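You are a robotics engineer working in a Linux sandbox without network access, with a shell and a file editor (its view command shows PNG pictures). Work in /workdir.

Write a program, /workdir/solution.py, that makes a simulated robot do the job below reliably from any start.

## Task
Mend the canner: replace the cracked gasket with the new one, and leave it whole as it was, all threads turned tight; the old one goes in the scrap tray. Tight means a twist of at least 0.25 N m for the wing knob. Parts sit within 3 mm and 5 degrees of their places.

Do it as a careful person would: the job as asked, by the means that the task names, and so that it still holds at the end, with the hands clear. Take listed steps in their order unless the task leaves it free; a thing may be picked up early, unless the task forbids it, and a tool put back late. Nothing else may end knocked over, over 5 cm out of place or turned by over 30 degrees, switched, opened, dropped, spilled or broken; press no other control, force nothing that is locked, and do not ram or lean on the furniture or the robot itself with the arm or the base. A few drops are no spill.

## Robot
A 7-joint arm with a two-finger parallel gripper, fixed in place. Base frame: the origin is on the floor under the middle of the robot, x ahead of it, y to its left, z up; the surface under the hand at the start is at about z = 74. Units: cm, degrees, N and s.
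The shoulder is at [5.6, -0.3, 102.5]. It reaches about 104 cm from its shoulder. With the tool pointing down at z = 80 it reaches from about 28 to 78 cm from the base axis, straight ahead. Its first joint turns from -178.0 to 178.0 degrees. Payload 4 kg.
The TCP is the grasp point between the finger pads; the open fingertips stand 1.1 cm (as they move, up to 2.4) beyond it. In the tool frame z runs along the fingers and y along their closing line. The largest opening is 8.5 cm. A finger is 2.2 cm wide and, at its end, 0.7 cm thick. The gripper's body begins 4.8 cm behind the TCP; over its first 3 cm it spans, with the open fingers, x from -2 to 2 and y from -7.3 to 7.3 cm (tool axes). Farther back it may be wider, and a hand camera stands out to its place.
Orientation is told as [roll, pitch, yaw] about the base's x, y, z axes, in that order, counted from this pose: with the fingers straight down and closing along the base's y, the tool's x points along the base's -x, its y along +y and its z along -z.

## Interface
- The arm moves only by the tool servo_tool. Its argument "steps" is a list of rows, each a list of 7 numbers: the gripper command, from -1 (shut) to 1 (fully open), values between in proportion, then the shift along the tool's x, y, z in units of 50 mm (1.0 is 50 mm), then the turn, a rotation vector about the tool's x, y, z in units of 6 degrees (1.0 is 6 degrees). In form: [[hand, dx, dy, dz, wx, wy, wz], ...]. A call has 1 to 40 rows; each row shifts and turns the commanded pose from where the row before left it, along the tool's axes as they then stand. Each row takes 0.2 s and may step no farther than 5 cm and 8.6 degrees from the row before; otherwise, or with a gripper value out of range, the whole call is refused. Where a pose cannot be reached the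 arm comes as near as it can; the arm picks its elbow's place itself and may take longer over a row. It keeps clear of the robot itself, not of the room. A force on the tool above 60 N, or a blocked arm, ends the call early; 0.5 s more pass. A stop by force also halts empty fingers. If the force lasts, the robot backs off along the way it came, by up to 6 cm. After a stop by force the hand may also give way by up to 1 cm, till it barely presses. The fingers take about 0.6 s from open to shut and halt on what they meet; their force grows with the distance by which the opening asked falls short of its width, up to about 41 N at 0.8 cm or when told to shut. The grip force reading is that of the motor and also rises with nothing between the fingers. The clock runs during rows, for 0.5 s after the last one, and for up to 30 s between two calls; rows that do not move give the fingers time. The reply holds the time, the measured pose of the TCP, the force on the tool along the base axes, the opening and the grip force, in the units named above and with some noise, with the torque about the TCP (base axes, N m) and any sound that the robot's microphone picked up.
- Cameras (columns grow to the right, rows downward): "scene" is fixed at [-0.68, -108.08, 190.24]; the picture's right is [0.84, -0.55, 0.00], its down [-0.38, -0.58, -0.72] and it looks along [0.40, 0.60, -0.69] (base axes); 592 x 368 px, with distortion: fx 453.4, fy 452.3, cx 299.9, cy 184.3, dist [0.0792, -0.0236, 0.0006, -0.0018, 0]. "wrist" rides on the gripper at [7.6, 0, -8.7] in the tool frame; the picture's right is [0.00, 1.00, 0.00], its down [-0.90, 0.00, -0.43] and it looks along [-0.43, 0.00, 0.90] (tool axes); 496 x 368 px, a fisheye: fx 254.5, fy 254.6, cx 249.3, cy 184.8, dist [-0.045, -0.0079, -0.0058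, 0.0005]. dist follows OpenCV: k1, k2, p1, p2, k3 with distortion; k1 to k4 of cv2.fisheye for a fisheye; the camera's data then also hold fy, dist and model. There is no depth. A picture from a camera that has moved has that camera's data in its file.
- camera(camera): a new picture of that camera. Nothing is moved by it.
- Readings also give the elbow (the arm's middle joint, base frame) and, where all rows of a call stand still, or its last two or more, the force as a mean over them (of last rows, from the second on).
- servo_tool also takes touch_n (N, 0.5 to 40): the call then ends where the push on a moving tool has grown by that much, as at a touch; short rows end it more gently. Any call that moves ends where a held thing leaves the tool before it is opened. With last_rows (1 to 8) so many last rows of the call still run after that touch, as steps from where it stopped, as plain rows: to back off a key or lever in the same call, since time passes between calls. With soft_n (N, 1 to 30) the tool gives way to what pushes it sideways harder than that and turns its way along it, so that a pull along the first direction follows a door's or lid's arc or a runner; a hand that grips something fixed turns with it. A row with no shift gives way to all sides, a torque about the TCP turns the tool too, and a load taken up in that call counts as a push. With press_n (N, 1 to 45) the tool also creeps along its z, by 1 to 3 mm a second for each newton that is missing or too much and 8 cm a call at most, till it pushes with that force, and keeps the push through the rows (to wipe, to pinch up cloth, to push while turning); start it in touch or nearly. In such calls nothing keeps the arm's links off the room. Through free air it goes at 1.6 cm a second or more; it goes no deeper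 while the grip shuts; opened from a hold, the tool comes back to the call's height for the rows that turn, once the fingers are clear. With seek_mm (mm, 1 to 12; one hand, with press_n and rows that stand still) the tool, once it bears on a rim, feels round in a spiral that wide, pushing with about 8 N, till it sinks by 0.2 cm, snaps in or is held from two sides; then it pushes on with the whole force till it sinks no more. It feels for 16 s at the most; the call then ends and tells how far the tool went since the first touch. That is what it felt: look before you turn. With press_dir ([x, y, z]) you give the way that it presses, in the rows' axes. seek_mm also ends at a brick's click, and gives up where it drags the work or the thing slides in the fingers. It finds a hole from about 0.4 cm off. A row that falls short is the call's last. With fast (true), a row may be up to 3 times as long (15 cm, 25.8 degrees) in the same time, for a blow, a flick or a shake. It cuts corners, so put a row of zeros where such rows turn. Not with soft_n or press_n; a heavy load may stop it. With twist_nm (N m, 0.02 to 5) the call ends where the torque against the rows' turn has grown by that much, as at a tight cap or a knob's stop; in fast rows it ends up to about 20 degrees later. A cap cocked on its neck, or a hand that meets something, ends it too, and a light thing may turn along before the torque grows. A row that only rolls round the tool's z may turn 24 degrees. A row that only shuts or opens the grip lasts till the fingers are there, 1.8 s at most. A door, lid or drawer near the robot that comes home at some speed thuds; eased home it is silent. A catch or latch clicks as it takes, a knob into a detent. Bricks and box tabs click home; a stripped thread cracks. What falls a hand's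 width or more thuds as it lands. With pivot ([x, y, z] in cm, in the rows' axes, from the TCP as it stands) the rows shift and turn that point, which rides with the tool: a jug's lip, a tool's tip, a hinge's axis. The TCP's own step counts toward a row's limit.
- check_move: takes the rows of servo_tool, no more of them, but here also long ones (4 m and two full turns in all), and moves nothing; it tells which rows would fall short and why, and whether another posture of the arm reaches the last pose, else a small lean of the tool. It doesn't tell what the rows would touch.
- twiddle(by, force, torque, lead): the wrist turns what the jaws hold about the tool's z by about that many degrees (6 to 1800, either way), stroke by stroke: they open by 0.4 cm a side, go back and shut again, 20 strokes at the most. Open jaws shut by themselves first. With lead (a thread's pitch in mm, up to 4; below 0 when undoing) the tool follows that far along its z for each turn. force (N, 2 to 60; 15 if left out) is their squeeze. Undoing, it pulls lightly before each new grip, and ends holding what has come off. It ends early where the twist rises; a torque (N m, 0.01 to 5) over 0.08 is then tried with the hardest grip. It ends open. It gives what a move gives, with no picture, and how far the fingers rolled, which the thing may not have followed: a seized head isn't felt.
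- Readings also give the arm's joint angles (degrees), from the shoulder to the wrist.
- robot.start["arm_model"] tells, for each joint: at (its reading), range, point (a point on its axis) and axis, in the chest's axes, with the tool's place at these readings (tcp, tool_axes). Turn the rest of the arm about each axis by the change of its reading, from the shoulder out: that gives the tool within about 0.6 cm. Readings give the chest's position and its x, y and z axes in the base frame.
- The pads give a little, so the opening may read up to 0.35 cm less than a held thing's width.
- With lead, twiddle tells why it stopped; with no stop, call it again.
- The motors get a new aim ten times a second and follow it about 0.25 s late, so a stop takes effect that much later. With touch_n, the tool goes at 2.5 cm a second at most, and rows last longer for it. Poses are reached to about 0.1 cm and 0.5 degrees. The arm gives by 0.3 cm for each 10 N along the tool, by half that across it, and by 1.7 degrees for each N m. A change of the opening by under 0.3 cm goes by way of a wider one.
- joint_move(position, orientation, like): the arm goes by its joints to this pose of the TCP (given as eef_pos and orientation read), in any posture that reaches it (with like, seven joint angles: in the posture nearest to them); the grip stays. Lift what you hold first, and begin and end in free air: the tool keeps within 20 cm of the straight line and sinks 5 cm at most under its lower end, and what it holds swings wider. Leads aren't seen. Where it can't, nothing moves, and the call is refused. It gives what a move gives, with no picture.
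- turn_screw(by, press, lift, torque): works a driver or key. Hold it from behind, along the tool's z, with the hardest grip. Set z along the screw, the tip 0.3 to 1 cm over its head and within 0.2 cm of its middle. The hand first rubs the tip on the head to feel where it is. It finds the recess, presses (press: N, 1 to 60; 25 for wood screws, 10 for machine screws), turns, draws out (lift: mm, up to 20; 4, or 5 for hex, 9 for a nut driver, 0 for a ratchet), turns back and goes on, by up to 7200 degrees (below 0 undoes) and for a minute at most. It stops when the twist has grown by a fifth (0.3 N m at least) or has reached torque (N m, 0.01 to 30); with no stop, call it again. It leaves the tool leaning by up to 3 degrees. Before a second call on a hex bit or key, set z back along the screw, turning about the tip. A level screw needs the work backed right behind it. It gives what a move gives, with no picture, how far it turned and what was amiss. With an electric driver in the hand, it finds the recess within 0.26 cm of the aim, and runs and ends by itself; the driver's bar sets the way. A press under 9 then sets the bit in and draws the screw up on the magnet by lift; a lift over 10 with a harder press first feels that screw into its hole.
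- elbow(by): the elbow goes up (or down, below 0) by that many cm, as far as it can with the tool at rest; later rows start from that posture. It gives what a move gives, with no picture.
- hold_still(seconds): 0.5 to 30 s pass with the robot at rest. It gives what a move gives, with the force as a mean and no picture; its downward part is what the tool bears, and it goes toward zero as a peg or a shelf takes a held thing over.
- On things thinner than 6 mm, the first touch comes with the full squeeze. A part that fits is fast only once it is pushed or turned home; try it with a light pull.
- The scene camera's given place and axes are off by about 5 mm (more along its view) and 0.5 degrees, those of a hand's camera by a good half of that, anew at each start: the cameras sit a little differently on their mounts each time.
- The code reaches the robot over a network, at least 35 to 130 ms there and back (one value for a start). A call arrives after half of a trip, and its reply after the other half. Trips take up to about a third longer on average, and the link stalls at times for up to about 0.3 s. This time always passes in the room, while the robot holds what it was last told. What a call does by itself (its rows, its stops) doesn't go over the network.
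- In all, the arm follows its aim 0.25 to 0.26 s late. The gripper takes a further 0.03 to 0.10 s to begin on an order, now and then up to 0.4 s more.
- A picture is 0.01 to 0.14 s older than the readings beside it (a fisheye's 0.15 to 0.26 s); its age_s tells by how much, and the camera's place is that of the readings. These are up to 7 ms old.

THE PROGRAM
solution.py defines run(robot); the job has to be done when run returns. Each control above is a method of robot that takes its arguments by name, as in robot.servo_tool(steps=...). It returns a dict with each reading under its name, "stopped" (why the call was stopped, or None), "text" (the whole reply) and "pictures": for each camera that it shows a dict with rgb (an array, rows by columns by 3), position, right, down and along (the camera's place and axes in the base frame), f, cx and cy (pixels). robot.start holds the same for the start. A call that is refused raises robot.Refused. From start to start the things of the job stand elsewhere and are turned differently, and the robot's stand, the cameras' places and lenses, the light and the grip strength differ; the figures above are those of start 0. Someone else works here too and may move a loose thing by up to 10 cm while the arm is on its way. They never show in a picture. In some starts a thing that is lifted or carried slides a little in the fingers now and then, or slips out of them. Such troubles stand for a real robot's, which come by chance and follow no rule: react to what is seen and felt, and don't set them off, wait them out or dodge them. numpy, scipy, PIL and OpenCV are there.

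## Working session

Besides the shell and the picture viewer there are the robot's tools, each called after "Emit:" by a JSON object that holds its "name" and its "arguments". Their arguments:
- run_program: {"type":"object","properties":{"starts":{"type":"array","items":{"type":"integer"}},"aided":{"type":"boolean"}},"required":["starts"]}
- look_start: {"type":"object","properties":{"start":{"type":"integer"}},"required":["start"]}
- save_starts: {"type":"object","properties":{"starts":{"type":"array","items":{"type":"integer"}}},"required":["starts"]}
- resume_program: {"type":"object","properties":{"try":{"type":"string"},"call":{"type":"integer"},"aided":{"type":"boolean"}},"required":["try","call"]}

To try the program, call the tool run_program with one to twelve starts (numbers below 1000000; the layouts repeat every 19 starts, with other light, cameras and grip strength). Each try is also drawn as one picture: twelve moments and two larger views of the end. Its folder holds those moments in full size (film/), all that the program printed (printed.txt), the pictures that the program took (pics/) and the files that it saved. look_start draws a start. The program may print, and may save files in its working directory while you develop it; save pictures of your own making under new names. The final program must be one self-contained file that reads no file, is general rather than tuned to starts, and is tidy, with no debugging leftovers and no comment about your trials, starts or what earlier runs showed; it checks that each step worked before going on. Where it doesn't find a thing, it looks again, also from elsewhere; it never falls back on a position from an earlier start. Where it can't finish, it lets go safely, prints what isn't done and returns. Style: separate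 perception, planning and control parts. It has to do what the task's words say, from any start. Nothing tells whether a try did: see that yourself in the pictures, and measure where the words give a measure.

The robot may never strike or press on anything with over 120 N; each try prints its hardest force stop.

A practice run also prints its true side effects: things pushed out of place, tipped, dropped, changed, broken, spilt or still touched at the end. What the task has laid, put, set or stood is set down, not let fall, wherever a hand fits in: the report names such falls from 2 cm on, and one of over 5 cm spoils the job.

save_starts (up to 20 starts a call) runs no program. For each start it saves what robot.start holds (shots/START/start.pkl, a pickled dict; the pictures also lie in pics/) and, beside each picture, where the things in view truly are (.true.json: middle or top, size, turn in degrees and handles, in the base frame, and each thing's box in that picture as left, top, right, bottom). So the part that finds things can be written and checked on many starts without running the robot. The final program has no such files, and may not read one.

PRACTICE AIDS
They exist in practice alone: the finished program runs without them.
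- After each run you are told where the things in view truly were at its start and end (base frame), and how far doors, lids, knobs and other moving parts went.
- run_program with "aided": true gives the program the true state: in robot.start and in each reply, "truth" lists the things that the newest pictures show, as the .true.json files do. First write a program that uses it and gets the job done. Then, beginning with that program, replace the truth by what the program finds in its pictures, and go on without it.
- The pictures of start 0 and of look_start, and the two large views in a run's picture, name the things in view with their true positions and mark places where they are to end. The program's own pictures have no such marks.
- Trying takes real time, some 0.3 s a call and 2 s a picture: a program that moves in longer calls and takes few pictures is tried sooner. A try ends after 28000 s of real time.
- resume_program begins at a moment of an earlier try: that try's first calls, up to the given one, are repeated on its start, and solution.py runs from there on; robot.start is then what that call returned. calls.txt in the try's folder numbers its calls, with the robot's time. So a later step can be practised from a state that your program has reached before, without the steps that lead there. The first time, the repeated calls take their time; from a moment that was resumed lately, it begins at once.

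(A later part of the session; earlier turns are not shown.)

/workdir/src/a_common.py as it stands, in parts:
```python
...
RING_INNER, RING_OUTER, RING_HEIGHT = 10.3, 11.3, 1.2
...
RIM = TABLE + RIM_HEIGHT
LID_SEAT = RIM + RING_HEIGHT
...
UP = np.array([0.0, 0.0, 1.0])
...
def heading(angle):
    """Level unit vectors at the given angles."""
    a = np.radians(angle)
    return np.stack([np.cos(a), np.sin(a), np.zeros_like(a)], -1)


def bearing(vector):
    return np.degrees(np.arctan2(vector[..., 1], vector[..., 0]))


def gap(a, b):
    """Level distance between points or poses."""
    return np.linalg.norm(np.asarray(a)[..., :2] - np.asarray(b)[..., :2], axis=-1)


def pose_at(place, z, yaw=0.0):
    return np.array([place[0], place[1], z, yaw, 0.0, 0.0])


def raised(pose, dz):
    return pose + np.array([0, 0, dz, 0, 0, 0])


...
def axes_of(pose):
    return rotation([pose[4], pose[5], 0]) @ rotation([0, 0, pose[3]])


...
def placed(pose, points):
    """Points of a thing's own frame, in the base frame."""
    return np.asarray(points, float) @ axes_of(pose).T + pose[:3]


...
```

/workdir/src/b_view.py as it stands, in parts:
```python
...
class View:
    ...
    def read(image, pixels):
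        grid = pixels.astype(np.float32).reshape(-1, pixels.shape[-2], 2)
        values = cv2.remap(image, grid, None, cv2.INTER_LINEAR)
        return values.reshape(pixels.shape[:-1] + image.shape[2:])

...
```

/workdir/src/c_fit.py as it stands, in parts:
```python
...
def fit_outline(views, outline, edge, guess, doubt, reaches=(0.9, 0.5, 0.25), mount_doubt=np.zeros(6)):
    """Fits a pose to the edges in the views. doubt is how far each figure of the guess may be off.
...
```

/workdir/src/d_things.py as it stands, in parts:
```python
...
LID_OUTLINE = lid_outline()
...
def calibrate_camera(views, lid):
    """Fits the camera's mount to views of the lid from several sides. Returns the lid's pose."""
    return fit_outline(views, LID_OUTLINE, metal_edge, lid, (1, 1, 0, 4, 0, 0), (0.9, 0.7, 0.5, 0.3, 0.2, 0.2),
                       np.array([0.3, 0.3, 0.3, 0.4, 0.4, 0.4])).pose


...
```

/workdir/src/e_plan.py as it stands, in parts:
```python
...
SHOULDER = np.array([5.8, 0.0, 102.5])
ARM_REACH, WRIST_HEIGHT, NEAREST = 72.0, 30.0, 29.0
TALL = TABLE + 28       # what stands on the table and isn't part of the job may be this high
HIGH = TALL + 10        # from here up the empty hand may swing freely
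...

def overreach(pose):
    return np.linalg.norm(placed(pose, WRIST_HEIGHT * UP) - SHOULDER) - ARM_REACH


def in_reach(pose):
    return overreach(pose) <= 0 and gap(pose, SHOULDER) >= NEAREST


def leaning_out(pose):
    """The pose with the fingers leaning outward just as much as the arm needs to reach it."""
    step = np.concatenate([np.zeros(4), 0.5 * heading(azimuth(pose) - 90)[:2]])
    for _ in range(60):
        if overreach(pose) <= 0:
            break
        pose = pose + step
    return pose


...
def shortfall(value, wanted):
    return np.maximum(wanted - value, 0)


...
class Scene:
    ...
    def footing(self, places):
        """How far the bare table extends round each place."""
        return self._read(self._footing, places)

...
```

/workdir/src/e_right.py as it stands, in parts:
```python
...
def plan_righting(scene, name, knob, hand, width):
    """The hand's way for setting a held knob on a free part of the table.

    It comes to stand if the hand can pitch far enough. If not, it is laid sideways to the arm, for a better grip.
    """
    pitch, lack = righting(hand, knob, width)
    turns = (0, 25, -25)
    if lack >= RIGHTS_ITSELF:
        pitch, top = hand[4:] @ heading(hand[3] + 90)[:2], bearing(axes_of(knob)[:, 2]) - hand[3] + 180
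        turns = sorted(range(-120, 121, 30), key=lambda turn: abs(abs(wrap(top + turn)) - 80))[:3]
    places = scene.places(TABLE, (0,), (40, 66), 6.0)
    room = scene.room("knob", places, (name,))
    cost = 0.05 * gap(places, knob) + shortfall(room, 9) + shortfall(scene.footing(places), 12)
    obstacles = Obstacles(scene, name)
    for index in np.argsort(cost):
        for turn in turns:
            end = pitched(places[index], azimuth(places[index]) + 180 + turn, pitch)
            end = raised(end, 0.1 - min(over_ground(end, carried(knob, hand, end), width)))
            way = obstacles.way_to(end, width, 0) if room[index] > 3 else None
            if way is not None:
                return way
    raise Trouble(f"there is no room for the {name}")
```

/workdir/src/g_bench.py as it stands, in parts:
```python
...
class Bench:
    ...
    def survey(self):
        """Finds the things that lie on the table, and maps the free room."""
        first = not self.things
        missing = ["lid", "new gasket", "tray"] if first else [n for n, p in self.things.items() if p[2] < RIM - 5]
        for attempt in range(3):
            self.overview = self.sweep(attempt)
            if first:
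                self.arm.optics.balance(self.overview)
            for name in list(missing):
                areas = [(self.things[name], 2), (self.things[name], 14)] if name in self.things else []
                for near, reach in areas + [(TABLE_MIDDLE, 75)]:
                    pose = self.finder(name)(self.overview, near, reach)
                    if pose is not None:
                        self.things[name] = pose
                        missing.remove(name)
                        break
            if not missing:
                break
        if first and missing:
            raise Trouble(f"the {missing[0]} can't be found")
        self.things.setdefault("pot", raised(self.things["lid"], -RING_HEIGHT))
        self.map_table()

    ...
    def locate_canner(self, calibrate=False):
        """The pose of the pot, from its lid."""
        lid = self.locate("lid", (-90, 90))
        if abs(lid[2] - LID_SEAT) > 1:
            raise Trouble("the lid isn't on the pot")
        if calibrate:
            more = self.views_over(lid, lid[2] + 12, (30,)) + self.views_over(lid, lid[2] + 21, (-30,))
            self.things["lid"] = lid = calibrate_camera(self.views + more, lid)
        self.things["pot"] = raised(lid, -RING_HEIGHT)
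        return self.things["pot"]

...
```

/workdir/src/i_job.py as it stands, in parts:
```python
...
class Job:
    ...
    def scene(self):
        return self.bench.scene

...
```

```bash
cd /workdir && for r in 44 53 55 41 56 43; do echo "=== $r"; grep -n "DROPPED\|RESULT\|TRUE\|plan_awkward\|plan_righting\|< take_awk\|< locate" runs/022_start$r/log.txt | sed -n '/DROPPED/,$p' | sed -e 's/TRUE.*\(knob([^)]*)\( knob([^)]*)\)*\).*/TRUE \1/' | awk '{k=$0; sub(/^[0-9]*: */,"",k); if (k!=p) print; p=k}' | cut -c1-200 | head -50; done
```

```text
=== 44
207:DROPPED 0 [57.   36.25 89.6   0.    0.    0.  ]
215:       TRUE knob(35.0,29.1,89.6,-102)
402:RESULT trouble first knob the first knob can't be found
410:         TRUE knob(35.0,29.1,89.6,-102)
418:    < locate [43.88,39.06,88.7,-102.18,0.,0.]
419:  < locate_canner [43.88,39.06,87.5,-102.18,0.,0.]
425:       TRUE knob(35.0,29.1,89.6,-102)
488:DROPPED 1 [39.78 51.82 89.6   0.    0.    0.  ]
496:       TRUE knob(35.0,29.0,89.6,-102)
645:RESULT trouble second knob the second knob can't be found
651:         TRUE knob(35.0,29.0,89.6,-102)
659:    < locate [43.83,39.04,88.7,-101.97,0.,0.]
660:  < locate_canner [43.83,39.04,87.5,-101.97,0.,0.]
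666:       TRUE knob(35.0,29.0,89.6,-102)
726:DROPPED 2 [34.87 29.07 89.6   0.    0.    0.  ]
735:       TRUE knob(-73.1,95.3,0.0,-89)
1031:RESULT trouble third knob the third knob can't be found
=== 53
209:DROPPED 0 [66.32 15.69 89.6   0.    0.    0.  ]
217:       TRUE knob(43.3,12.9,89.6,-113)
239:  < locate [69.25,8.22,74.51,41.05,0.,0.]
244:       TRUE knob(43.3,12.9,89.6,-113)
255:  < locate [68.99,8.07,74.,41.31,0.,0.]
257:  = plan_awkward_grip first knob [] -> [[[68.61,7.74,107.,221.31,0.,0.] [68.61,7.74,80.82,221.31,0.,-0.] [68.61,7.74,76.32,221.31,0.,-0.]] 2.40] (0.6s)
268:  < take_awkwardly True
269:  = plan_righting first knob [69.14,8.29,104.54,41.31,-0.03,-0.42] [68.85,7.98,106.97,221.4,0.05,-0.36] 2.40 -> [[70.,3.,107.,182.68,-0.,0.] [70.,3.,76.53,182.68,-0.,0.] [70.,3.,76.53,182.68,-0.,0
274:       TRUE knob(43.3,12.9,89.6,-113)
288:  < locate [70.67,3.04,74.,5.84,0.,0.]
291:RESULT ok first knob 94
297:         TRUE knob(43.3,12.9,89.6,-113)
305:    < locate [53.99,21.01,88.7,-113.3,0.,0.]
306:  < locate_canner [53.99,21.01,87.5,-113.3,0.,0.]
312:       TRUE knob(43.3,12.9,89.6,-113)
375:DROPPED 1 [52.42 34.32 89.6   0.    0.    0.  ]
383:       TRUE knob(43.3,12.9,89.6,-113)
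448:  < locate [21.25,-13.6,75.25,151.94,-90.93,7.37]
453:       TRUE knob(43.3,12.9,89.6,-113)
730:RESULT trouble second knob the second knob can't be found
736:         TRUE knob(43.3,12.9,89.6,-113)
744:    < locate [53.93,21.02,88.7,-113.1,0.,0.]
745:  < locate_canner [53.93,21.02,87.5,-113.1,0.,0.]
751:       TRUE knob(43.3,12.9,89.6,-113)
808:DROPPED 2 [43.21 12.98 89.6   0.    0.    0.  ]
816:       TRUE knob(28.9,28.9,73.2,69,T121)
844:  < locate [27.78,29.21,75.64,70.85,41.85,112.94]
849:       TRUE knob(28.9,28.9,73.2,69,T121)
861:  < locate [27.82,29.25,75.71,71.15,42.51,114.61]
863:  = plan_awkward_grip third knob [] -> [[[29.39,28.66,107.,158.85,0.,0.] [29.39,28.66,80.49,158.85,-0.,-0.] [29.39,28.66,75.99,158.85,-0.,-0.]] 4.94] 
874:  < take_awkwardly True
875:  = plan_righting third knob [27.91,29.27,106.47,71.15,42.51,114.61] [29.51,28.69,106.88,158.7,0.04,0.09] 4.94 -> [[34.,33.,107.,319.48,-0.06,-0.08] [34.,33.,76.22,319.48,-0.06,-0.08] [34.,33.,76.
880:       TRUE knob(34.5,32.7,73.2,-130,T121)
894:  < locate [35.31,31.91,75.78,-135.27,-81.31,-91.4]
899:       TRUE knob(34.5,32.7,73.2,-130,T121)
911:  < locate [35.33,31.92,75.79,-133.05,-82.29,-93.18]
913:  = plan_awkward_grip third knob [] -> [[[32.29,34.54,107.,319.45,-22.75,-26.59] [32.29,34.54,79.96,319.45,-22.75,-26.59] [34.25,32.87,76.27,319.45,-22.75,-26.59]] 4.93] 
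924:  < take_awkwardly True
925:  = plan_righting third knob [33.46,33.45,106.19,-133.05,-82.29,-93.18] [32.35,34.42,106.78,319.13,-22.7,-26.37] 4.93 -> [[62.,-9.,107.,170.9,-9.49,-59.25] [62.,-9.,76.11,170.9,-9.49,-59.25] [62.,
930:       TRUE knob(63.2,-9.2,74.0,81,T26)
939:       TRUE knob(62.7,-9.1,74.0,81)
945:  < locate [62.86,-9.21,75.7,-107.09,-44.02,-110.99]
950:       TRUE knob(62.7,-9.1,74.0,81)
963:  < locate [62.75,-9.19,74.,80.67,0.,0.]
966:RESULT ok third knob 202
972:         TRUE knob(62.7,-9.1,74.0,81)
977:    < locate [70.49,3.09,74.,2.91,0.,0.]
982:     TRUE knob(62.7,-9.1,74.0,81)
996:DROPPED first knob
1004:       TRUE knob(62.7,-9.1,74.0,81)
=== 55
208:DROPPED 0 [69.46 -8.55 89.6   0.    0.    0.  ]
216:       TRUE knob(51.6,-23.4,89.6,-80)
223:  < locate [69.43,-8.41,90.35,58.64,0.,0.]
228:       TRUE knob(51.6,-23.4,89.6,-80)
239:  < locate [69.56,-8.4,90.55,58.43,0.,0.]
241:  = plan_awkward_grip first knob [] -> [[[69.98,-8.67,107.,148.43,0.,0.] [69.98,-8.67,97.04,148.43,-0.,-0.] [69.98,-8.67,92.54,148.43,-0.,-0.]] 4.92] (0.6s)
251:  < take_awkwardly True
252:  = plan_righting first knob [69.56,-8.15,105.07,58.86,-0.17,-2.95] [69.86,-8.54,107.07,148.43,-0.25,-2.9] 4.92 -> [[70.,9.,107.,187.98,0.,-0.] [70.,9.,76.08,187.98,0.,-0.] [70.,9.,76.08,187.98,0.
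257:       TRUE knob(51.8,-23.3,89.6,-79)
272:  < locate [69.67,9.18,74.,-82.43,0.,0.]
275:RESULT ok first knob 72
281:         TRUE knob(51.8,-23.3,89.6,-79)
289:    < locate [56.28,-10.71,88.7,-79.7,0.,0.]
290:  < locate_canner [56.28,-10.71,87.5,-79.7,0.,0.]
296:       TRUE knob(51.8,-23.3,89.6,-79)
359:DROPPED 1 [47.61 -0.49 89.6   0.    0.    0.  ]
367:       TRUE knob(51.7,-23.2,89.6,-80)
423:  < locate [26.93,-18.18,76.81,120.04,-85.32,22.24]
428:       TRUE knob(51.7,-23.2,89.6,-80)
706:RESULT trouble second knob the second knob can't be found
712:         TRUE knob(51.7,-23.2,89.6,-80)
720:    < locate [56.33,-10.64,88.7,-79.86,0.,0.]
721:  < locate_canner [56.33,-10.64,87.5,-79.86,0.,0.]
727:       TRUE knob(51.7,-23.2,89.6,-80)
787:DROPPED 2 [ 51.78 -23.24  89.6    0.     0.     0.  ]
796:       TRUE knob(52.4,-21.6,88.7,46,T33)
802:  < locate [52.29,-22.23,90.29,-128.19,-34.35,7.64]
807:       TRUE knob(52.4,-21.6,88.7,46,T33)
818:  < locate [52.27,-22.21,90.26,-130.42,-31.71,10.4]
820:  = plan_awkward_grip third knob [] -> [[[52.49,-21.47,107.,75.73,0.,0.] [52.49,-21.47,97.27,75.73,-0.,0.] [52.49,-21.47,92.77,75.73,-0.,0.]] 2.43] (0.5s)
830:  < take_awkwardly True
831:  = plan_righting third knob [52.29,-22.29,104.47,-130.42,-31.71,10.4] [52.47,-21.57,107.03,75.9,0.1,-0.02] 2.43 -> [[40.,-27.,107.,141.71,20.7,26.22] [40.,-27.,76.69,141.71,20.7,26.22] [40.,-27.,
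838:RESULT trouble third knob the arm can't reach a place
842:     TRUE knob(41.1,-26.2,73.8,112,T6)
851:         TRUE knob(41.1,-26.3,74.0,112)
856:    < locate [69.53,9.16,74.,98.67,0.,0.]
861:     TRUE knob(41.1,-26.3,74.0,112)
=== 41
208:DROPPED 0 [68.29  9.43 89.6   0.    0.    0.  ]
216:       TRUE knob(65.3,-13.5,89.6,-37)
237:  < locate [73.92,0.75,75.89,14.89,115.78,43.15]
242:       TRUE knob(65.3,-13.5,89.6,-37)
253:  < locate [74.06,0.82,75.63,23.11,109.49,47.36]
255:  ! plan_awkward_grip: Trouble the hand can't get at the first knob
257:RESULT trouble first knob the hand can't get at the first knob
263:         TRUE knob(65.3,-13.5,89.6,-37)
271:    < locate [59.91,-1.08,88.7,-37.36,0.,0.]
272:  < locate_canner [59.91,-1.08,87.5,-37.36,0.,0.]
278:       TRUE knob(65.3,-13.5,89.6,-37)
339:DROPPED 1 [46.62  0.64 89.6   0.    0.    0.  ]
348:       TRUE knob(65.2,-13.5,89.6,-37)
364:  < locate [38.94,1.8,75.69,-61.11,56.47,-107.96]
369:       TRUE knob(65.2,-13.5,89.6,-37)
381:  < locate [39.11,1.84,75.67,-64.2,52.58,-110.25]
383:  = plan_awkward_grip second knob [] -> [[[37.21,0.76,107.,40.33,0.,0.] [37.21,0.76,80.47,40.33,-0.,0.] [37.21,0.76,75.97,40.33,-0.,0.]] 5.06] 
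394:  < take_awkwardly True
395:  = plan_righting second knob [39.09,1.65,106.55,-63.89,53.37,-110.08] [37.25,0.57,106.97,40.6,0.13,-0.15] 5.06 -> [[42.,-19.,107.,242.31,-0.18,0.09] [42.,-19.,76.19,242.31,-0.18,0.09] [42.,-19.,7
400:       TRUE knob(65.2,-13.5,89.6,-37)
414:  < locate [40.44,-20.74,75.64,135.54,-86.96,83.46]
419:       TRUE knob(65.2,-13.5,89.6,-37)
431:  < locate [40.52,-20.76,75.68,135.85,-88.13,85.59]
433:  = plan_awkward_grip second knob [] -> [[[40.99,-20.27,107.,225.83,0.,0.] [40.99,-20.27,80.89,225.83,0.,-0.] [40.99,-20.27,76.39,225.83,0.,-0.]] 4.92] 
445:  < take_awkwardly True
446:  = plan_righting second knob [40.47,-20.72,106.21,135.85,-88.13,85.59] [40.97,-20.25,106.94,225.8,-0.07,-0.07] 4.92 -> [[40.,-21.,107.,58.45,-0.,0.] [40.,-21.,76.51,58.45,-0.,0.] [40.,-21.,76.51,
451:       TRUE knob(65.2,-13.5,89.6,-37)
465:  < locate [39.97,-20.3,75.64,-29.37,104.47,-59.8]
470:       TRUE knob(65.2,-13.5,89.6,-37)
482:  < locate [40.15,-20.36,75.69,-27.68,106.27,-59.4]
484:  = plan_awkward_grip second knob [] -> [[[38.12,-23.91,107.,59.99,30.31,-17.5] [38.12,-23.91,79.96,59.99,30.31,-17.5] [39.41,-21.68,76.27,59.99,30.31,-17.5]] 4.93] 
495:  < take_awkwardly True
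496:  = plan_righting second knob [38.74,-22.82,105.99,-27.68,106.27,-59.4] [38.07,-24.15,106.66,60.,30.48,-17.6] 4.93 -> [[48.,-25.,107.,174.36,-5.9,-59.71] [48.,-25.,76.05,174.36,-5.9,-59.71] [48.,-
501:       TRUE knob(65.2,-13.5,89.6,-37)
516:  < locate [48.63,-24.9,74.,86.18,0.,0.]
519:RESULT ok second knob 267
525:         TRUE knob(65.2,-13.5,89.6,-37)
533:    < locate [59.74,-1.09,88.7,-36.89,0.,0.]
534:  < locate_canner [59.74,-1.09,87.5,-36.89,0.,0.]
540:       TRUE knob(65.2,-13.5,89.6,-37)
601:DROPPED 2 [ 65.   -13.41  89.6    0.     0.     0.  ]
609:       TRUE knob(65.3,-12.2,88.6,49,T37)
615:  < locate [64.93,-12.9,90.32,-125.31,-37.81,1.59]
620:       TRUE knob(65.3,-12.2,88.6,49,T37)
631:  < locate [65.1,-13.02,90.34,-124.39,-38.14,3.86]
633:  = plan_awkward_grip third knob [] -> [[[65.3,-11.67,107.,79.41,0.,0.] [65.3,-11.67,97.27,79.41,-0.,0.] [65.3,-11.67,92.77,79.41,-0.,0.]] 2.42] (0.5s)
644:  < take_awkwardly True
645:  = plan_righting third knob [65.04,-12.94,104.59,-124.35,-38.12,3.94] [65.27,-11.59,107.01,79.6,0.1,-0.02] 2.42 -> [[36.,-27.,107.,138.2,23.33,26.09] [36.,-27.,76.96,138.2,23.33,26.09] [36.,-27.,
652:RESULT trouble third knob the arm can't reach a place
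656:     TRUE knob(38.4,-25.9,73.8,112,T8)
=== 56
207:DROPPED 0 [ 67.78 -14.02  89.6    0.     0.     0.  ]
215:       TRUE knob(45.4,-8.7,89.6,-133)
262:  < locate [61.61,-31.17,74.77,47.05,9.29,-40.]
267:       TRUE knob(45.4,-8.7,89.6,-133)
278:  < locate [61.52,-31.15,74.75,47.92,9.84,-38.39]
280:  ! plan_awkward_grip: Trouble the hand can't get at the first knob
282:RESULT trouble first knob the hand can't get at the first knob
288:         TRUE knob(45.4,-8.7,89.6,-133)
296:    < locate [58.,-4.87,88.7,-133.32,0.,0.]
297:  < locate_canner [58.,-4.87,87.5,-133.32,0.,0.]
303:       TRUE knob(45.4,-8.7,89.6,-133)
363:DROPPED 1 [61.09  8.17 89.6   0.    0.    0.  ]
371:       TRUE knob(45.4,-8.8,89.6,-133)
391:  < locate [73.37,16.46,75.2,29.77,87.43,13.85]
396:       TRUE knob(45.4,-8.8,89.6,-133)
407:  < locate [73.31,16.39,75.21,31.58,89.1,16.51]
409:  = plan_awkward_grip second knob [] -> [[[74.1,12.09,107.,100.26,24.6,4.45] [74.1,12.09,80.38,100.26,24.6,4.45] [73.76,13.97,76.3,100.26,24.6,4.45]] 4.76] (0.5s)
419:  < take_awkwardly True
420:  = plan_righting second knob [73.71,14.52,105.97,40.38,89.9,12.75] [73.9,11.94,107.17,100.33,26.78,-7.01] 4.76 -> [[68.,17.,107.,170.29,-10.12,-59.14] [68.,17.,76.88,170.29,-10.12,-59.14] [68.,17
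425:       TRUE knob(45.4,-8.8,89.6,-133)
439:  < locate [68.91,16.76,74.,100.55,0.,0.]
442:RESULT ok second knob 89
448:         TRUE knob(45.4,-8.8,89.6,-133)
456:    < locate [57.96,-4.86,88.7,-133.16,0.,0.]
457:  < locate_canner [57.96,-4.86,87.5,-133.16,0.,0.]
463:       TRUE knob(45.4,-8.8,89.6,-133)
522:DROPPED 2 [45.14 -8.74 89.6   0.    0.    0.  ]
530:       TRUE knob(46.3,-8.1,88.7,-126,T35)
536:  < locate [45.47,-8.45,90.24,-130.6,-18.5,26.5]
541:       TRUE knob(46.3,-8.1,88.7,-126,T35)
553:  < locate [45.59,-8.55,90.26,-130.33,-20.7,27.22]
555:  = plan_awkward_grip third knob [] -> [[[46.22,-8.08,107.,217.16,0.,0.] [46.22,-8.08,97.27,217.16,0.,-0.] [46.22,-8.08,92.77,217.16,0.,-0.]] 2.36] (0.6s)
567:  < take_awkwardly True
568:  = plan_righting third knob [45.36,-8.62,104.48,-130.89,-20.54,27.22] [46.08,-8.18,107.01,217.,-0.02,-0.14] 2.36 -> [[60.,29.,107.,208.15,16.13,-30.15] [60.,29.,76.66,208.15,16.13,-30.15] [60.,29
573:       TRUE knob(60.8,29.4,74.1,-139,T1)
582:       TRUE knob(60.8,29.4,74.0,-138)
587:  < locate [60.77,29.43,74.,41.28,0.,0.]
590:RESULT ok third knob 82
596:         TRUE knob(60.8,29.4,74.0,-138)
602:    < locate [68.97,16.72,74.,101.57,0.,0.]
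607:     TRUE knob(60.8,29.4,74.0,-138)
=== 43
212:DROPPED 0 [69.46 -4.14 89.6   0.    0.    0.  ]
220:       TRUE knob(50.0,-16.8,89.6,-87)
266:  < locate [70.8,14.74,74.32,-48.93,-10.84,-10.92]
271:       TRUE knob(50.0,-16.8,89.6,-87)
282:  < locate [70.29,14.79,74.,-57.74,0.,0.]
285:RESULT ok first knob 61
291:         TRUE knob(50.0,-16.8,89.6,-87)
299:    < locate [56.16,-4.8,88.28,-86.61,0.18,-0.21]
300:  < locate_canner [56.16,-4.8,87.08,-86.61,0.18,-0.21]
308:       TRUE knob(50.0,-16.8,89.6,-87)
369:DROPPED 1 [48.78  6.39 89.6   0.    0.    0.  ]
377:       TRUE knob(50.0,-16.8,89.6,-87)
382:  < locate [49.68,5.33,89.81,49.9,31.82,-4.85]
387:       TRUE knob(50.0,-16.8,89.6,-87)
399:  < locate [49.85,5.35,89.86,49.89,33.79,-8.52]
401:  = plan_awkward_grip second knob [] -> [[[49.73,4.04,107.,120.17,0.,0.] [49.73,4.04,96.56,120.17,-0.,-0.] [49.73,4.04,92.06,120.17,-0.,-0.]] 4.70] (0.9s)
412:  < take_awkwardly True
413:  = plan_righting second knob [49.97,5.15,104.87,49.92,33.85,-8.6] [49.87,3.88,107.18,120.2,0.14,-0.04] 4.70 -> [[58.,23.,107.,203.78,10.63,-24.13] [58.,23.,77.11,203.78,10.63,-24.13] [58.,23.,77.
418:       TRUE knob(50.0,-16.8,89.6,-87)
433:  < locate [57.84,24.05,74.58,144.59,0.,0.]
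438:       TRUE knob(50.0,-16.8,89.6,-87)
450:  < locate [57.55,23.9,74.,143.64,0.,0.]
453:RESULT ok second knob 89
460:         TRUE knob(50.0,-16.8,89.6,-87)
468:    < locate [56.17,-4.78,88.27,-86.49,0.17,-0.01]
469:  < locate_canner [56.17,-4.78,87.07,-86.49,0.17,-0.01]
475:       TRUE knob(50.0,-16.8,89.6,-87)
535:DROPPED 2 [ 50.2  -16.78  89.6    0.     0.     0.  ]
543:       TRUE knob(44.2,-31.4,73.2,-3,T121)
614:  < locate [21.55,-15.56,75.45,132.71,-84.08,22.04]
619:       TRUE knob(44.2,-31.4,73.2,-3,T121)
667:  < locate [44.18,-32.33,75.72,175.83,-123.19,7.79]
669:  = plan_awkward_grip third knob [] -> [[[44.25,-31.16,107.,86.68,0.,0.] [44.25,-31.16,80.49,86.68,-0.,0.] [44.25,-31.16,75.99,86.68,-0.,0.]] 4.93] 
681:  < take_awkwardly True
682:  = plan_righting third knob [44.07,-32.43,106.73,175.05,-123.09,9.22] [44.21,-31.31,107.14,86.5,-0.01,-0.1] 4.93 -> [[46.,-27.,107.,56.11,-0.,0.] [46.,-27.,76.23,56.11,-0.,0.] [46.,-27.,76.23,56.
687:       TRUE knob(45.9,-27.1,73.2,-35,T120)
696:       TRUE knob(46.0,-27.1,73.2,-35,T121)
701:  < locate [45.33,-27.91,75.66,141.29,-96.47,72.43]
706:       TRUE knob(46.0,-27.1,73.2,-35,T121)
718:  < locate [45.35,-27.94,75.66,146.12,-99.56,69.35]
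720:  = plan_awkward_grip third knob [] -> [[[46.03,-26.96,107.,54.63,0.,0.] [46.03,-26.96,80.49,54.63,-0.,0.] [46.03,-26.96,75.99,54.63,-0.,0.]] 4.93] 
732:  < take_awkwardly True
733:  = plan_righting third knob [45.29,-27.93,106.46,146.12,-99.56,69.35] [45.97,-26.93,106.9,54.8,-0.06,-0.08] 4.93 -> [[46.,-27.,107.,56.11,-0.,0.] [46.,-27.,76.2,56.11,-0.,0.] [46.,-27.,76.2,56.11
738:       TRUE knob(45.8,-27.2,73.2,-33,T121)
752:  < locate [45.11,-27.91,75.64,145.24,-100.08,66.59]
757:       TRUE knob(45.8,-27.2,73.2,-33,T121)
769:  < locate [45.2,-27.99,75.67,145.81,-101.46,68.18]
771:  = plan_awkward_grip third knob [] -> [[[45.86,-27.01,107.,56.26,0.,0.] [45.86,-27.01,80.49,56.26,-0.,0.] [45.86,-27.01,75.99,56.26,-0.,0.]] 4.92] 
783:  < take_awkwardly True
784:  = plan_righting third knob [45.02,-28.,106.46,145.81,-101.46,68.18] [45.69,-27.08,106.91,56.2,-0.14,-0.03] 4.92 -> [[46.,-27.,107.,56.11,-0.08,0.06] [46.,-27.,76.22,56.11,-0.08,0.06] [46.,-27.,7
```

```bash
cd /workdir && grep -n "fit_outline\|MOUNT\|locate_canner \[\|TRUE.*lid" runs/022_start43/log.txt | cut -c1-260 | head -60; grep -h "< locate_canner" runs/022_*/log.txt | awk -F, '{print $3}' | sort | uniq -c
```

```text
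7:       TRUE pot(62.6,1.9,74.0,-87) gask(36.5,12.2,74.0,-88) lid(62.7,1.9,88.7,-87) knob(76.0,2.5,89.6,-87) knob(55.4,13.2,89.6,-87) knob(56.5,-10.0,89.6,-87)
10:       TRUE pot(62.6,1.9,74.0,-87) gask(36.5,12.2,74.0,-88) lid(62.7,1.9,88.7,-87) knob(76.0,2.5,89.6,-87) knob(55.4,13.2,89.6,-87) knob(56.5,-10.0,89.6,-87)
13:       TRUE pot(62.6,1.9,74.0,-87) gask(36.5,12.2,74.0,-88) lid(62.7,1.9,88.7,-87) knob(76.0,2.5,89.6,-87) knob(55.4,13.2,89.6,-87) knob(56.5,-10.0,89.6,-87)
16:       TRUE pot(62.6,1.9,74.0,-87) gask(36.5,12.2,74.0,-88) lid(62.7,1.9,88.7,-87) knob(76.0,2.5,89.6,-87) knob(55.4,13.2,89.6,-87) knob(56.5,-10.0,89.6,-87)
19:    = fit_outline [v1 v2 v3 v4] Outline [62.2,1.8,88.7,-85.,0.,0.] [1,1,0,4,0,0] -> Fit([62.63,1.98,88.7,-87.01,0.,0.] sup=0.70) 
20:    = fit_outline [v1 v2 v3 v4] Outline [62.2,1.8,88.7,-85.,0.,0.] [1 1 1 4 3 3] -> Fit([62.75,1.96,88.22,-87.19,-0.1,0.06] sup=0.79) 
23:    = fit_outline [v1 v2 v3 v4] Outline [37.,12.,74.,0.,0.,0.] [1 1 0 0 0 0] -> Fit([36.63,12.25,74.,0.,0.,0.] sup=0.94) 
25:    = fit_outline [v1 v2 v3 v4] Outline [43.,-54.,74.,66.,0.,0.] [1 1 0 4 0 0] -> Fit([42.71,-54.16,74.,67.39,0.,0.] sup=0.86) 
32:         TRUE pot(62.6,1.9,74.0,-87) gask(36.5,12.2,74.0,-88) lid(62.7,1.9,88.7,-87) knob(76.0,2.5,89.6,-87) knob(55.4,13.2,89.6,-87) knob(56.5,-10.0,89.6,-87)
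35:         TRUE pot(62.6,1.9,74.0,-87) gask(36.5,12.2,74.0,-88) lid(62.7,1.9,88.7,-87) knob(76.0,2.5,89.6,-87) knob(55.4,13.2,89.6,-87) knob(56.5,-10.0,89.6,-87)
38:      = fit_outline [v5 v6] Outline [62.63,1.98,88.7,-87.01,0.,0.] [1,1,0,4,0,0] -> Fit([62.66,1.91,88.7,-87.91,0.,0.] sup=0.39) 
39:      = fit_outline [v5 v6] Outline [62.63,1.98,88.7,-87.01,0.,0.] [1 1 1 4 3 3] -> Fit([62.59,2.04,88.28,-87.35,-0.08,-0.61] sup=0.72) 
43:       TRUE pot(62.6,1.9,74.0,-87) gask(36.5,12.2,74.0,-88) lid(62.7,1.9,88.7,-87) knob(76.0,2.5,89.6,-87) knob(55.4,13.2,89.6,-87) knob(56.5,-10.0,89.6,-87)
46:       TRUE pot(62.6,1.9,74.0,-87) gask(36.5,12.2,74.0,-88) lid(62.7,1.9,88.7,-87) knob(76.0,2.5,89.6,-87) knob(55.4,13.2,89.6,-87) knob(56.5,-10.0,89.6,-87)
47:    = fit_outline [v5 v6 v7 v8] Outline [62.59,2.04,88.28,-87.35,-0.08,-0.61] [1 1 0 4 0 0] -> Fit([62.63,2.02,88.28,-87.2,-0.08,-0.61] sup=0.78) 
48:MOUNT [-0.09  0.01 -0.06  0.07 -0.03 -0.01] gains [1.   1.   1.02]
49:  < locate_canner [62.63,2.02,87.08,-87.2,-0.08,-0.61]
73:           TRUE pot(56.0,-4.9,74.0,-87) gask(36.5,12.2,74.0,-88) lid(56.1,-5.0,88.7,-87) knob(69.3,-4.2,89.6,-87) knob(48.7,6.4,89.6,-87) knob(49.9,-16.8,89.6,-87)
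76:           TRUE pot(56.0,-4.9,74.0,-87) gask(36.5,12.2,74.0,-88) lid(56.1,-5.0,88.7,-87) knob(69.3,-4.2,89.6,-87) knob(48.7,6.4,89.6,-87) knob(49.9,-16.8,89.6,-87)
79:        = fit_outline [v9 v10] Outline [56.2,-4.91,88.7,-87.6,0.,0.] [1,1,0,4,0,0] -> Fit([55.91,-4.82,88.7,-86.55,0.,0.] sup=0.42) 
80:        = fit_outline [v9 v10] Outline [56.2,-4.91,88.7,-87.6,0.,0.] [1 1 1 4 3 3] -> Fit([56.04,-4.86,88.28,-87.,0.23,-0.44] sup=0.77) 
82:    < locate_canner [56.04,-4.86,87.08,-87.,0.23,-0.44]
88:         TRUE pot(56.0,-4.9,74.0,-87) gask(36.5,12.2,74.0,-88) lid(56.1,-5.0,88.7,-87) knob(69.3,-4.2,89.6,-87) knob(48.7,6.4,89.6,-87) knob(49.9,-16.8,89.6,-87)
91:         TRUE pot(56.0,-4.9,74.0,-87) gask(36.5,12.2,74.0,-88) lid(56.1,-5.0,88.7,-87) knob(69.3,-4.2,89.6,-87) knob(48.7,6.4,89.6,-87) knob(49.9,-16.8,89.6,-87)
94:      = fit_outline [v11 v12] Outline [56.04,-4.86,88.7,-87.,0.,0.] [1,1,0,4,0,0] -> Fit([55.9,-4.82,88.7,-86.53,0.,0.] sup=0.41) 
95:      = fit_outline [v11 v12] Outline [56.04,-4.86,88.7,-87.,0.,0.] [1 1 1 4 3 3] -> Fit([56.06,-4.86,88.29,-86.98,0.29,-0.28] sup=0.78) 
99:       TRUE pot(56.0,-4.9,74.0,-87) gask(36.5,12.2,74.0,-88) lid(56.1,-5.0,88.7,-87) knob(69.3,-4.2,89.6,-87) knob(48.7,6.4,89.6,-87) knob(49.9,-16.8,89.6,-87)
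102:       TRUE pot(56.0,-4.9,74.0,-87) gask(36.5,12.2,74.0,-88) lid(56.1,-5.0,88.7,-87) knob(69.3,-4.2,89.6,-87) knob(48.7,6.4,89.6,-87) knob(49.9,-16.8,89.6,-87)
103:    = fit_outline [v11 v12 v13 v14] Outline [56.06,-4.86,88.29,-86.98,0.29,-0.28] [1 1 0 4 0 0] -> Fit([56.06,-4.86,88.29,-86.96,0.29,-0.28] sup=0.78) 
104:MOUNT [-0.09 -0.03 -0.08  0.01 -0.05 -0.03] gains [1.   1.   1.02]
105:  < locate_canner [56.06,-4.86,87.09,-86.96,0.29,-0.28]
111:     TRUE pot(56.0,-4.9,74.0,-87) gask(36.5,12.2,74.0,-88) lid(56.1,-5.0,88.7,-87) knob(69.3,-4.2,89.6,-87) knob(48.7,6.4,89.6,-87) knob(49.9,-16.8,89.6,-87)
114:     TRUE pot(56.0,-4.9,74.0,-87) gask(36.5,12.2,74.0,-88) lid(56.1,-5.0,88.7,-87) knob(69.3,-4.2,89.6,-87) knob(48.7,6.4,89.6,-87) knob(49.9,-16.8,89.6,-87)
117:     TRUE pot(56.0,-4.9,74.0,-87) gask(36.5,12.2,74.0,-88) lid(56.1,-5.0,88.7,-87) knob(69.3,-4.2,89.6,-87) knob(48.7,6.4,89.6,-87) knob(49.9,-16.8,89.6,-87)
120:     TRUE pot(56.0,-4.9,74.0,-87) gask(36.5,12.2,74.0,-88) lid(56.1,-5.0,88.7,-87) knob(69.3,-4.2,89.6,-87) knob(48.7,6.4,89.6,-87) knob(49.9,-16.8,89.6,-87) old(56.0,-4.9,87.5,-87)
123:  = fit_outline [v15 v16 v17 v18] Outline [36.63,12.25,74.,0.,0.,0.] [1 1 0 0 0 0] -> Fit([36.68,12.41,74.,0.,0.,0.] sup=0.87) 
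125:  = fit_outline [v15 v16 v17 v18] Outline [43.51,-53.76,74.,66.,0.,0.] [1 1 0 4 0 0] -> Fit([42.84,-53.95,74.,67.41,0.,0.] sup=0.91) 
133:         TRUE pot(56.0,-4.9,74.0,-87) gask(36.5,12.2,74.0,-88) lid(56.1,-5.0,88.7,-87) knob(69.3,-4.2,89.6,-87) knob(48.7,6.4,89.6,-87) knob(49.9,-16.8,89.6,-87)
136:         TRUE pot(56.0,-4.9,74.0,-87) gask(36.5,12.2,74.0,-88) lid(56.1,-5.0,88.7,-87) knob(69.3,-4.2,89.6,-87) knob(48.7,6.4,89.6,-87) knob(49.9,-16.8,89.6,-87)
139:      = fit_outline [v19 v20] Outline [56.06,-4.86,88.7,-86.96,0.,0.] [1,1,0,4,0,0] -> Fit([55.91,-4.8,88.7,-86.47,0.,0.] sup=0.40) 
140:      = fit_outline [v19 v20] Outline [56.06,-4.86,88.7,-86.96,0.,0.] [1 1 1 4 3 3] -> Fit([56.08,-4.83,88.27,-87.01,0.12,-0.12] sup=0.76) 
142:  < locate_canner [56.08,-4.83,87.07,-87.01,0.12,-0.12]
148:       TRUE pot(56.0,-4.9,74.0,-87) gask(36.5,12.2,74.0,-88) lid(56.1,-5.0,88.7,-87) knob(69.3,-4.2,89.6,-87) knob(48.7,6.4,89.6,-87) knob(49.9,-16.8,89.6,-87)
220:       TRUE pot(56.0,-4.8,74.0,-87) gask(36.5,12.2,74.0,-88) lid(56.1,-4.9,88.7,-87) knob(70.2,14.7,74.0,-58) knob(48.7,6.4,89.6,-87) knob(50.0,-16.8,89.6,-87)
240:       TRUE pot(56.0,-4.8,74.0,-87) gask(36.5,12.2,74.0,-88) lid(56.1,-4.9,88.7,-87) knob(70.2,14.7,74.0,-58) knob(48.7,6.4,89.6,-87) knob(50.0,-16.8,89.6,-87)
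243:       TRUE pot(56.0,-4.8,74.0,-87) gask(36.5,12.2,74.0,-88) lid(56.1,-4.9,88.7,-87) knob(70.2,14.7,74.0,-58) knob(48.7,6.4,89.6,-87) knob(50.0,-16.8,89.6,-87)
246:       TRUE pot(56.0,-4.8,74.0,-87) gask(36.5,12.2,74.0,-88) lid(56.1,-4.9,88.7,-87) knob(70.2,14.7,74.0,-58) knob(48.7,6.4,89.6,-87) knob(50.0,-16.8,89.6,-87)
249:       TRUE pot(56.0,-4.8,74.0,-87) gask(36.5,12.2,74.0,-88) lid(56.1,-4.9,88.7,-87) knob(70.2,14.7,74.0,-58) knob(48.7,6.4,89.6,-87) knob(50.0,-16.8,89.6,-87) old(56.0,-4.8,87.5,-87)
260:       TRUE pot(56.0,-4.8,74.0,-87) gask(36.5,12.2,74.0,-88) lid(56.1,-4.9,88.7,-87) knob(70.2,14.7,74.0,-58) knob(50.0,-16.8,89.6,-87) old(56.0,-4.8,87.5,-87)
271:       TRUE pot(56.0,-4.8,74.0,-87) gask(36.5,12.2,74.0,-88) lid(56.1,-4.9,88.7,-87) knob(70.2,14.7,74.0,-58) knob(50.0,-16.8,89.6,-87) old(56.0,-4.8,87.5,-87)
274:       TRUE pot(56.0,-4.8,74.0,-87) gask(36.5,12.2,74.0,-88) lid(56.1,-4.9,88.7,-87) knob(70.2,14.7,74.0,-58) knob(50.0,-16.8,89.6,-87) old(56.0,-4.8,87.5,-87)
277:       TRUE pot(56.0,-4.8,74.0,-87) gask(36.5,12.2,74.0,-88) lid(56.1,-4.9,88.7,-87) knob(70.2,14.7,74.0,-58) knob(50.0,-16.8,89.6,-87)
291:         TRUE pot(56.0,-4.8,74.0,-87) gask(36.5,12.2,74.0,-88) lid(56.1,-4.9,88.7,-87) knob(70.2,14.7,74.0,-58) knob(48.7,6.4,89.6,-87) knob(50.0,-16.8,89.6,-87)
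294:         TRUE pot(56.0,-4.8,74.0,-87) gask(36.5,12.2,74.0,-88) lid(56.1,-4.9,88.7,-87) knob(70.2,14.7,74.0,-58) knob(48.7,6.4,89.6,-87) knob(50.0,-16.8,89.6,-87)
297:      = fit_outline [v31 v32] Outline [56.08,-4.83,88.7,-87.01,0.,0.] [1,1,0,4,0,0] -> Fit([55.99,-4.77,88.7,-86.13,0.,0.] sup=0.47) 
298:      = fit_outline [v31 v32] Outline [56.08,-4.83,88.7,-87.01,0.,0.] [1 1 1 4 3 3] -> Fit([56.16,-4.8,88.28,-86.61,0.18,-0.21] sup=0.88) 
300:  < locate_canner [56.16,-4.8,87.08,-86.61,0.18,-0.21]
308:       TRUE pot(56.0,-4.8,74.0,-87) gask(36.5,12.2,74.0,-88) lid(56.1,-4.9,88.7,-87) knob(70.2,14.7,74.0,-58) knob(48.7,6.4,89.6,-87) knob(50.0,-16.8,89.6,-87)
377:       TRUE pot(56.0,-4.8,74.0,-87) gask(36.5,12.2,74.0,-88) lid(56.1,-4.9,88.7,-87) knob(70.2,14.7,74.0,-58) knob(49.6,4.5,88.7,45,T35) knob(50.0,-16.8,89.6,-87)
387:       TRUE pot(56.0,-4.8,74.0,-87) gask(36.5,12.2,74.0,-88) lid(56.1,-4.9,88.7,-87) knob(70.2,14.7,74.0,-58) knob(49.6,4.5,88.7,45,T35) knob(50.0,-16.8,89.6,-87)
      3 86.86
      1 86.87
      1 86.89
      1 86.9
      2 87.07
      3 87.08
      1 87.09
     36 87.5
```

```bash
cd /workdir && python3 - <<'E'
import re
def sub(path, old, new):
    s = open(path).read(); assert s.count(old) == 1, (path, old, s.count(old)); open(path, 'w').write(s.replace(old, new))
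sub('src/e_plan.py', '''ARM_REACH, WRIST_HEIGHT, NEAREST = 72.0, 30.0, 29.0
''', '''UPPER_ARM, FOREARM, WRIST_HEIGHT = 42.0, 31.4, 30.0
ARM_REACH, MOST_WRIST_BEND, NEAREST = 72.0, 110.0, 29.0
''')
sub('src/e_plan.py', '''def overreach(pose):
    return np.linalg.norm(placed(pose, WRIST_HEIGHT * UP) - SHOULDER) - ARM_REACH


def in_reach(pose):
    return overreach(pose) <= 0 and gap(pose, SHOULDER) >= NEAREST
''', '''def overtaxes_arm(pose):
    """Whether the wrist would be too far off or, with the elbow up, bent too sharply."""
    wrist = placed(pose, WRIST_HEIGHT * UP) - SHOULDER
    length = np.linalg.norm(wrist)
    dip = np.arccos(np.clip((FOREARM ** 2 + length ** 2 - UPPER_ARM ** 2) / (2 * FOREARM * length), -1, 1))
    slope = np.arcsin(wrist[2] / length) - dip
    forearm = np.cos(slope) * heading(bearing(wrist)) + np.sin(slope) * UP
    return length > ARM_REACH or np.degrees(np.arccos(-forearm @ axes_of(pose)[:, 2])) > MOST_WRIST_BEND


def in_reach(pose):
    return not overtaxes_arm(pose) and gap(pose, SHOULDER) >= NEAREST
''')
sub('src/e_plan.py', '''    for _ in range(60):
        if overreach(pose) <= 0:
            break
''', '''    for _ in range(100):
        if not overtaxes_arm(pose):
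            break
''')
sub('src/d_things.py', '''    """Fits the camera's mount to views of the lid from several sides. Returns the lid's pose."""
    return fit_outline(views, LID_OUTLINE, metal_edge, lid, (1, 1, 0, 4, 0, 0), (0.9, 0.7, 0.5, 0.3, 0.2, 0.2),
                       np.array([0.3, 0.3, 0.3, 0.4, 0.4, 0.4])).pose
''', '''    """Fits the camera's mount to views of the seated lid from several sides. Returns the lid's pose."""
    return fit_outline(views, LID_OUTLINE, metal_edge, pose_at(lid, LID_SEAT, lid[3]), (1, 1, 0, 4, 0, 0),
                       (0.9, 0.7, 0.5, 0.3, 0.2, 0.2), np.array([0.3, 0.3, 0.3, 0.4, 0.4, 0.4])).pose
''')
sub('src/g_bench.py', '''        if abs(lid[2] - LID_SEAT) > 1:
''', '''        if abs(lid[2] - LID_SEAT) > 1.5:
''')
sub('src/g_bench.py', '''        self.things["pot"] = raised(lid, -RING_HEIGHT)
        return''', '''        self.things["pot"] = pose_at(lid, RIM, lid[3])
        return''')
sub('src/g_bench.py', '''        self.things.setdefault("pot", raised(self.things["lid"], -RING_HEIGHT))
''', '''        self.things.setdefault("pot", pose_at(self.things["lid"], RIM, self.things["lid"][3]))
''')
sub('src/e_right.py', '''    cost = 0.05 * gap(places, knob) + shortfall(room, 9) + shortfall(scene.footing(places), 12)
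''', '''    cost = (0.05 * np.abs(gap(places, knob) - 12) + 0.05 * np.abs(gap(places, SHOULDER) - 56)
            + 0.5 * shortfall(room, 15) + shortfall(scene.footing(places), 12))
''')
E
sed -n '/DROPPED 2/,$p' runs/022_start43/log.txt | grep "plan_awk\|plan_right" | cut -c1-330 | tail -6; cat tmp/t54.py | head -60; ls tmp | head -100
```

```text
  = plan_awkward_grip third knob [] -> [[[45.86,-27.,107.,56.23,0.,0.] [45.86,-27.,80.49,56.23,-0.,0.] [45.86,-27.,75.99,56.23,-0.,0.]] 4.94] 
  = plan_righting third knob [45.45,-27.96,106.57,143.79,-99.91,69.79] [46.12,-26.97,106.98,55.9,0.,0.] 4.94 -> [[46.,-27.,107.,56.11,0.,0.] [46.,-27.,76.2,56.11,0.,0.] [46.,-27.,76.2,56.11,0.,0.]] 
  = plan_awkward_grip third knob [] -> [[[46.07,-26.93,107.,55.48,0.,0.] [46.07,-26.93,80.49,55.48,-0.,0.] [46.07,-26.93,75.99,55.48,-0.,0.]] 4.93] 
  = plan_righting third knob [45.52,-27.95,106.51,146.77,-101.45,68.61] [46.18,-26.93,106.94,55.7,-0.06,-0.08] 4.93 -> [[46.,-27.,107.,56.11,0.,-0.] [46.,-27.,76.23,56.11,0.,-0.] [46.,-27.,76.23,56.11,0.,-0.]] 
  = plan_awkward_grip third knob [] -> [[[45.66,-27.47,107.,57.87,0.,0.] [45.66,-27.47,80.89,57.87,-0.,0.] [45.66,-27.47,76.39,57.87,-0.,0.]] 4.92] 
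  = plan_righting third knob [45.31,-28.05,106.04,147.41,-104.06,66.59] [45.72,-27.54,106.8,57.7,0.12,-0.19] 4.92 -> [[46.,-27.,107.,56.11,0.17,-0.11] [46.,-27.,76.57,56.11,0.17,-0.11] [46.,-27.,76.57,56.11,0.17,-0.11]] 
# plans for the fallen knobs
from drops import *
out = pickle.load(open('/workdir/tmp/dropcases.pkl', 'rb'))
for c in out[int(sys.argv[1])::2]:
    if c['true'][3] == 0 and c['true'][2] > 91 and c['run'] not in ('021_start44', '021_start55'): continue
    st = pickle.load(open(sorted(glob.glob(f"/workdir/runs/{c['run']}/state*.pkl"))[0], 'rb'))
    things = dict(st['things']); things['pot'] = c['pot']; things['lid'] = raised(c['pot'], 1.2); name = KNOBS[c['index']]
    for i in range(c['index']): things[KNOBS[i]] = pose_at((200, 200), TABLE)
    things[name] = pose_at(c['true'], 74)
    scene = Scene(st['maps'][1], st['maps'][0], things)
    vs = [load(c['run'], n) for n in c['B'] or c['A']]
    t0 = time.time(); p = find_loose_knob(vs, things[name], 2, scene.grounds(name)); t1 = time.time()
    print(c['run'][4:], c['true'], 'found', p, f'{t1 - t0:.1f}s')
    if p is None: continue
    things[name] = p
    if plan_knob_grip(scene, name) is not None: print('    stands'); continue
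    try:
        way, width = plan_awkward_grip(scene, name, []); t2 = time.time(); h = way[-1]
        print('    grip', h, f'wrist {h[3] - azimuth(h) - 180:.0f} pitch {h[4:] @ heading(h[3] + 90)[:2]:.0f} w {width:.2f} slant {np.linalg.norm(way[1] - h):.0f} righting', np.array(righting(h, p, width)), f'{t2 - t1:.1f}s', 'turn', round(wrap(h[3] - bearing(axes_of(p)[:, 0]))))
        w = plan_righting(scene, name, p, h, width); e = w[-1]
        print('    put ', e, f'D {gap(e, SHOULDER):.0f} wrist {e[3] - azimuth(e) - 180:.0f}', f'{time.time() - t2:.1f}s')
    except Trouble as e: print('    TROUBLE', e, f'{time.time() - t1:.1f}s')
a.png
b.png
base.py
cam.py
dev.py
dropcases.pkl
dropfits.pkl
drops.py
ev.py
knobcases.pkl
lg.sh
m0.png
m1.png
m2.png
m3.png
mont.py
names.py
o0
o1
o1.txt
o2.txt
show.py
t1.py
t10.py
t11.py
t12.py
t13.py
t14.py
t15.py
t16.py
t17.py
t18.py
t2.py
t3.py
t30.py
t31.py
t32.py
t33.py
t34.py
t35.py
t36.py
t37.py
t38.py
t39.py
t4.py
t40.py
t41.py
t42.py
t43.py
t44.py
t5.py
t50.py
t51.py
t52.py
t53.py
t54.py
t6.py
t7.py
t8.py
t9.py
trace.py
x_drop.py
```

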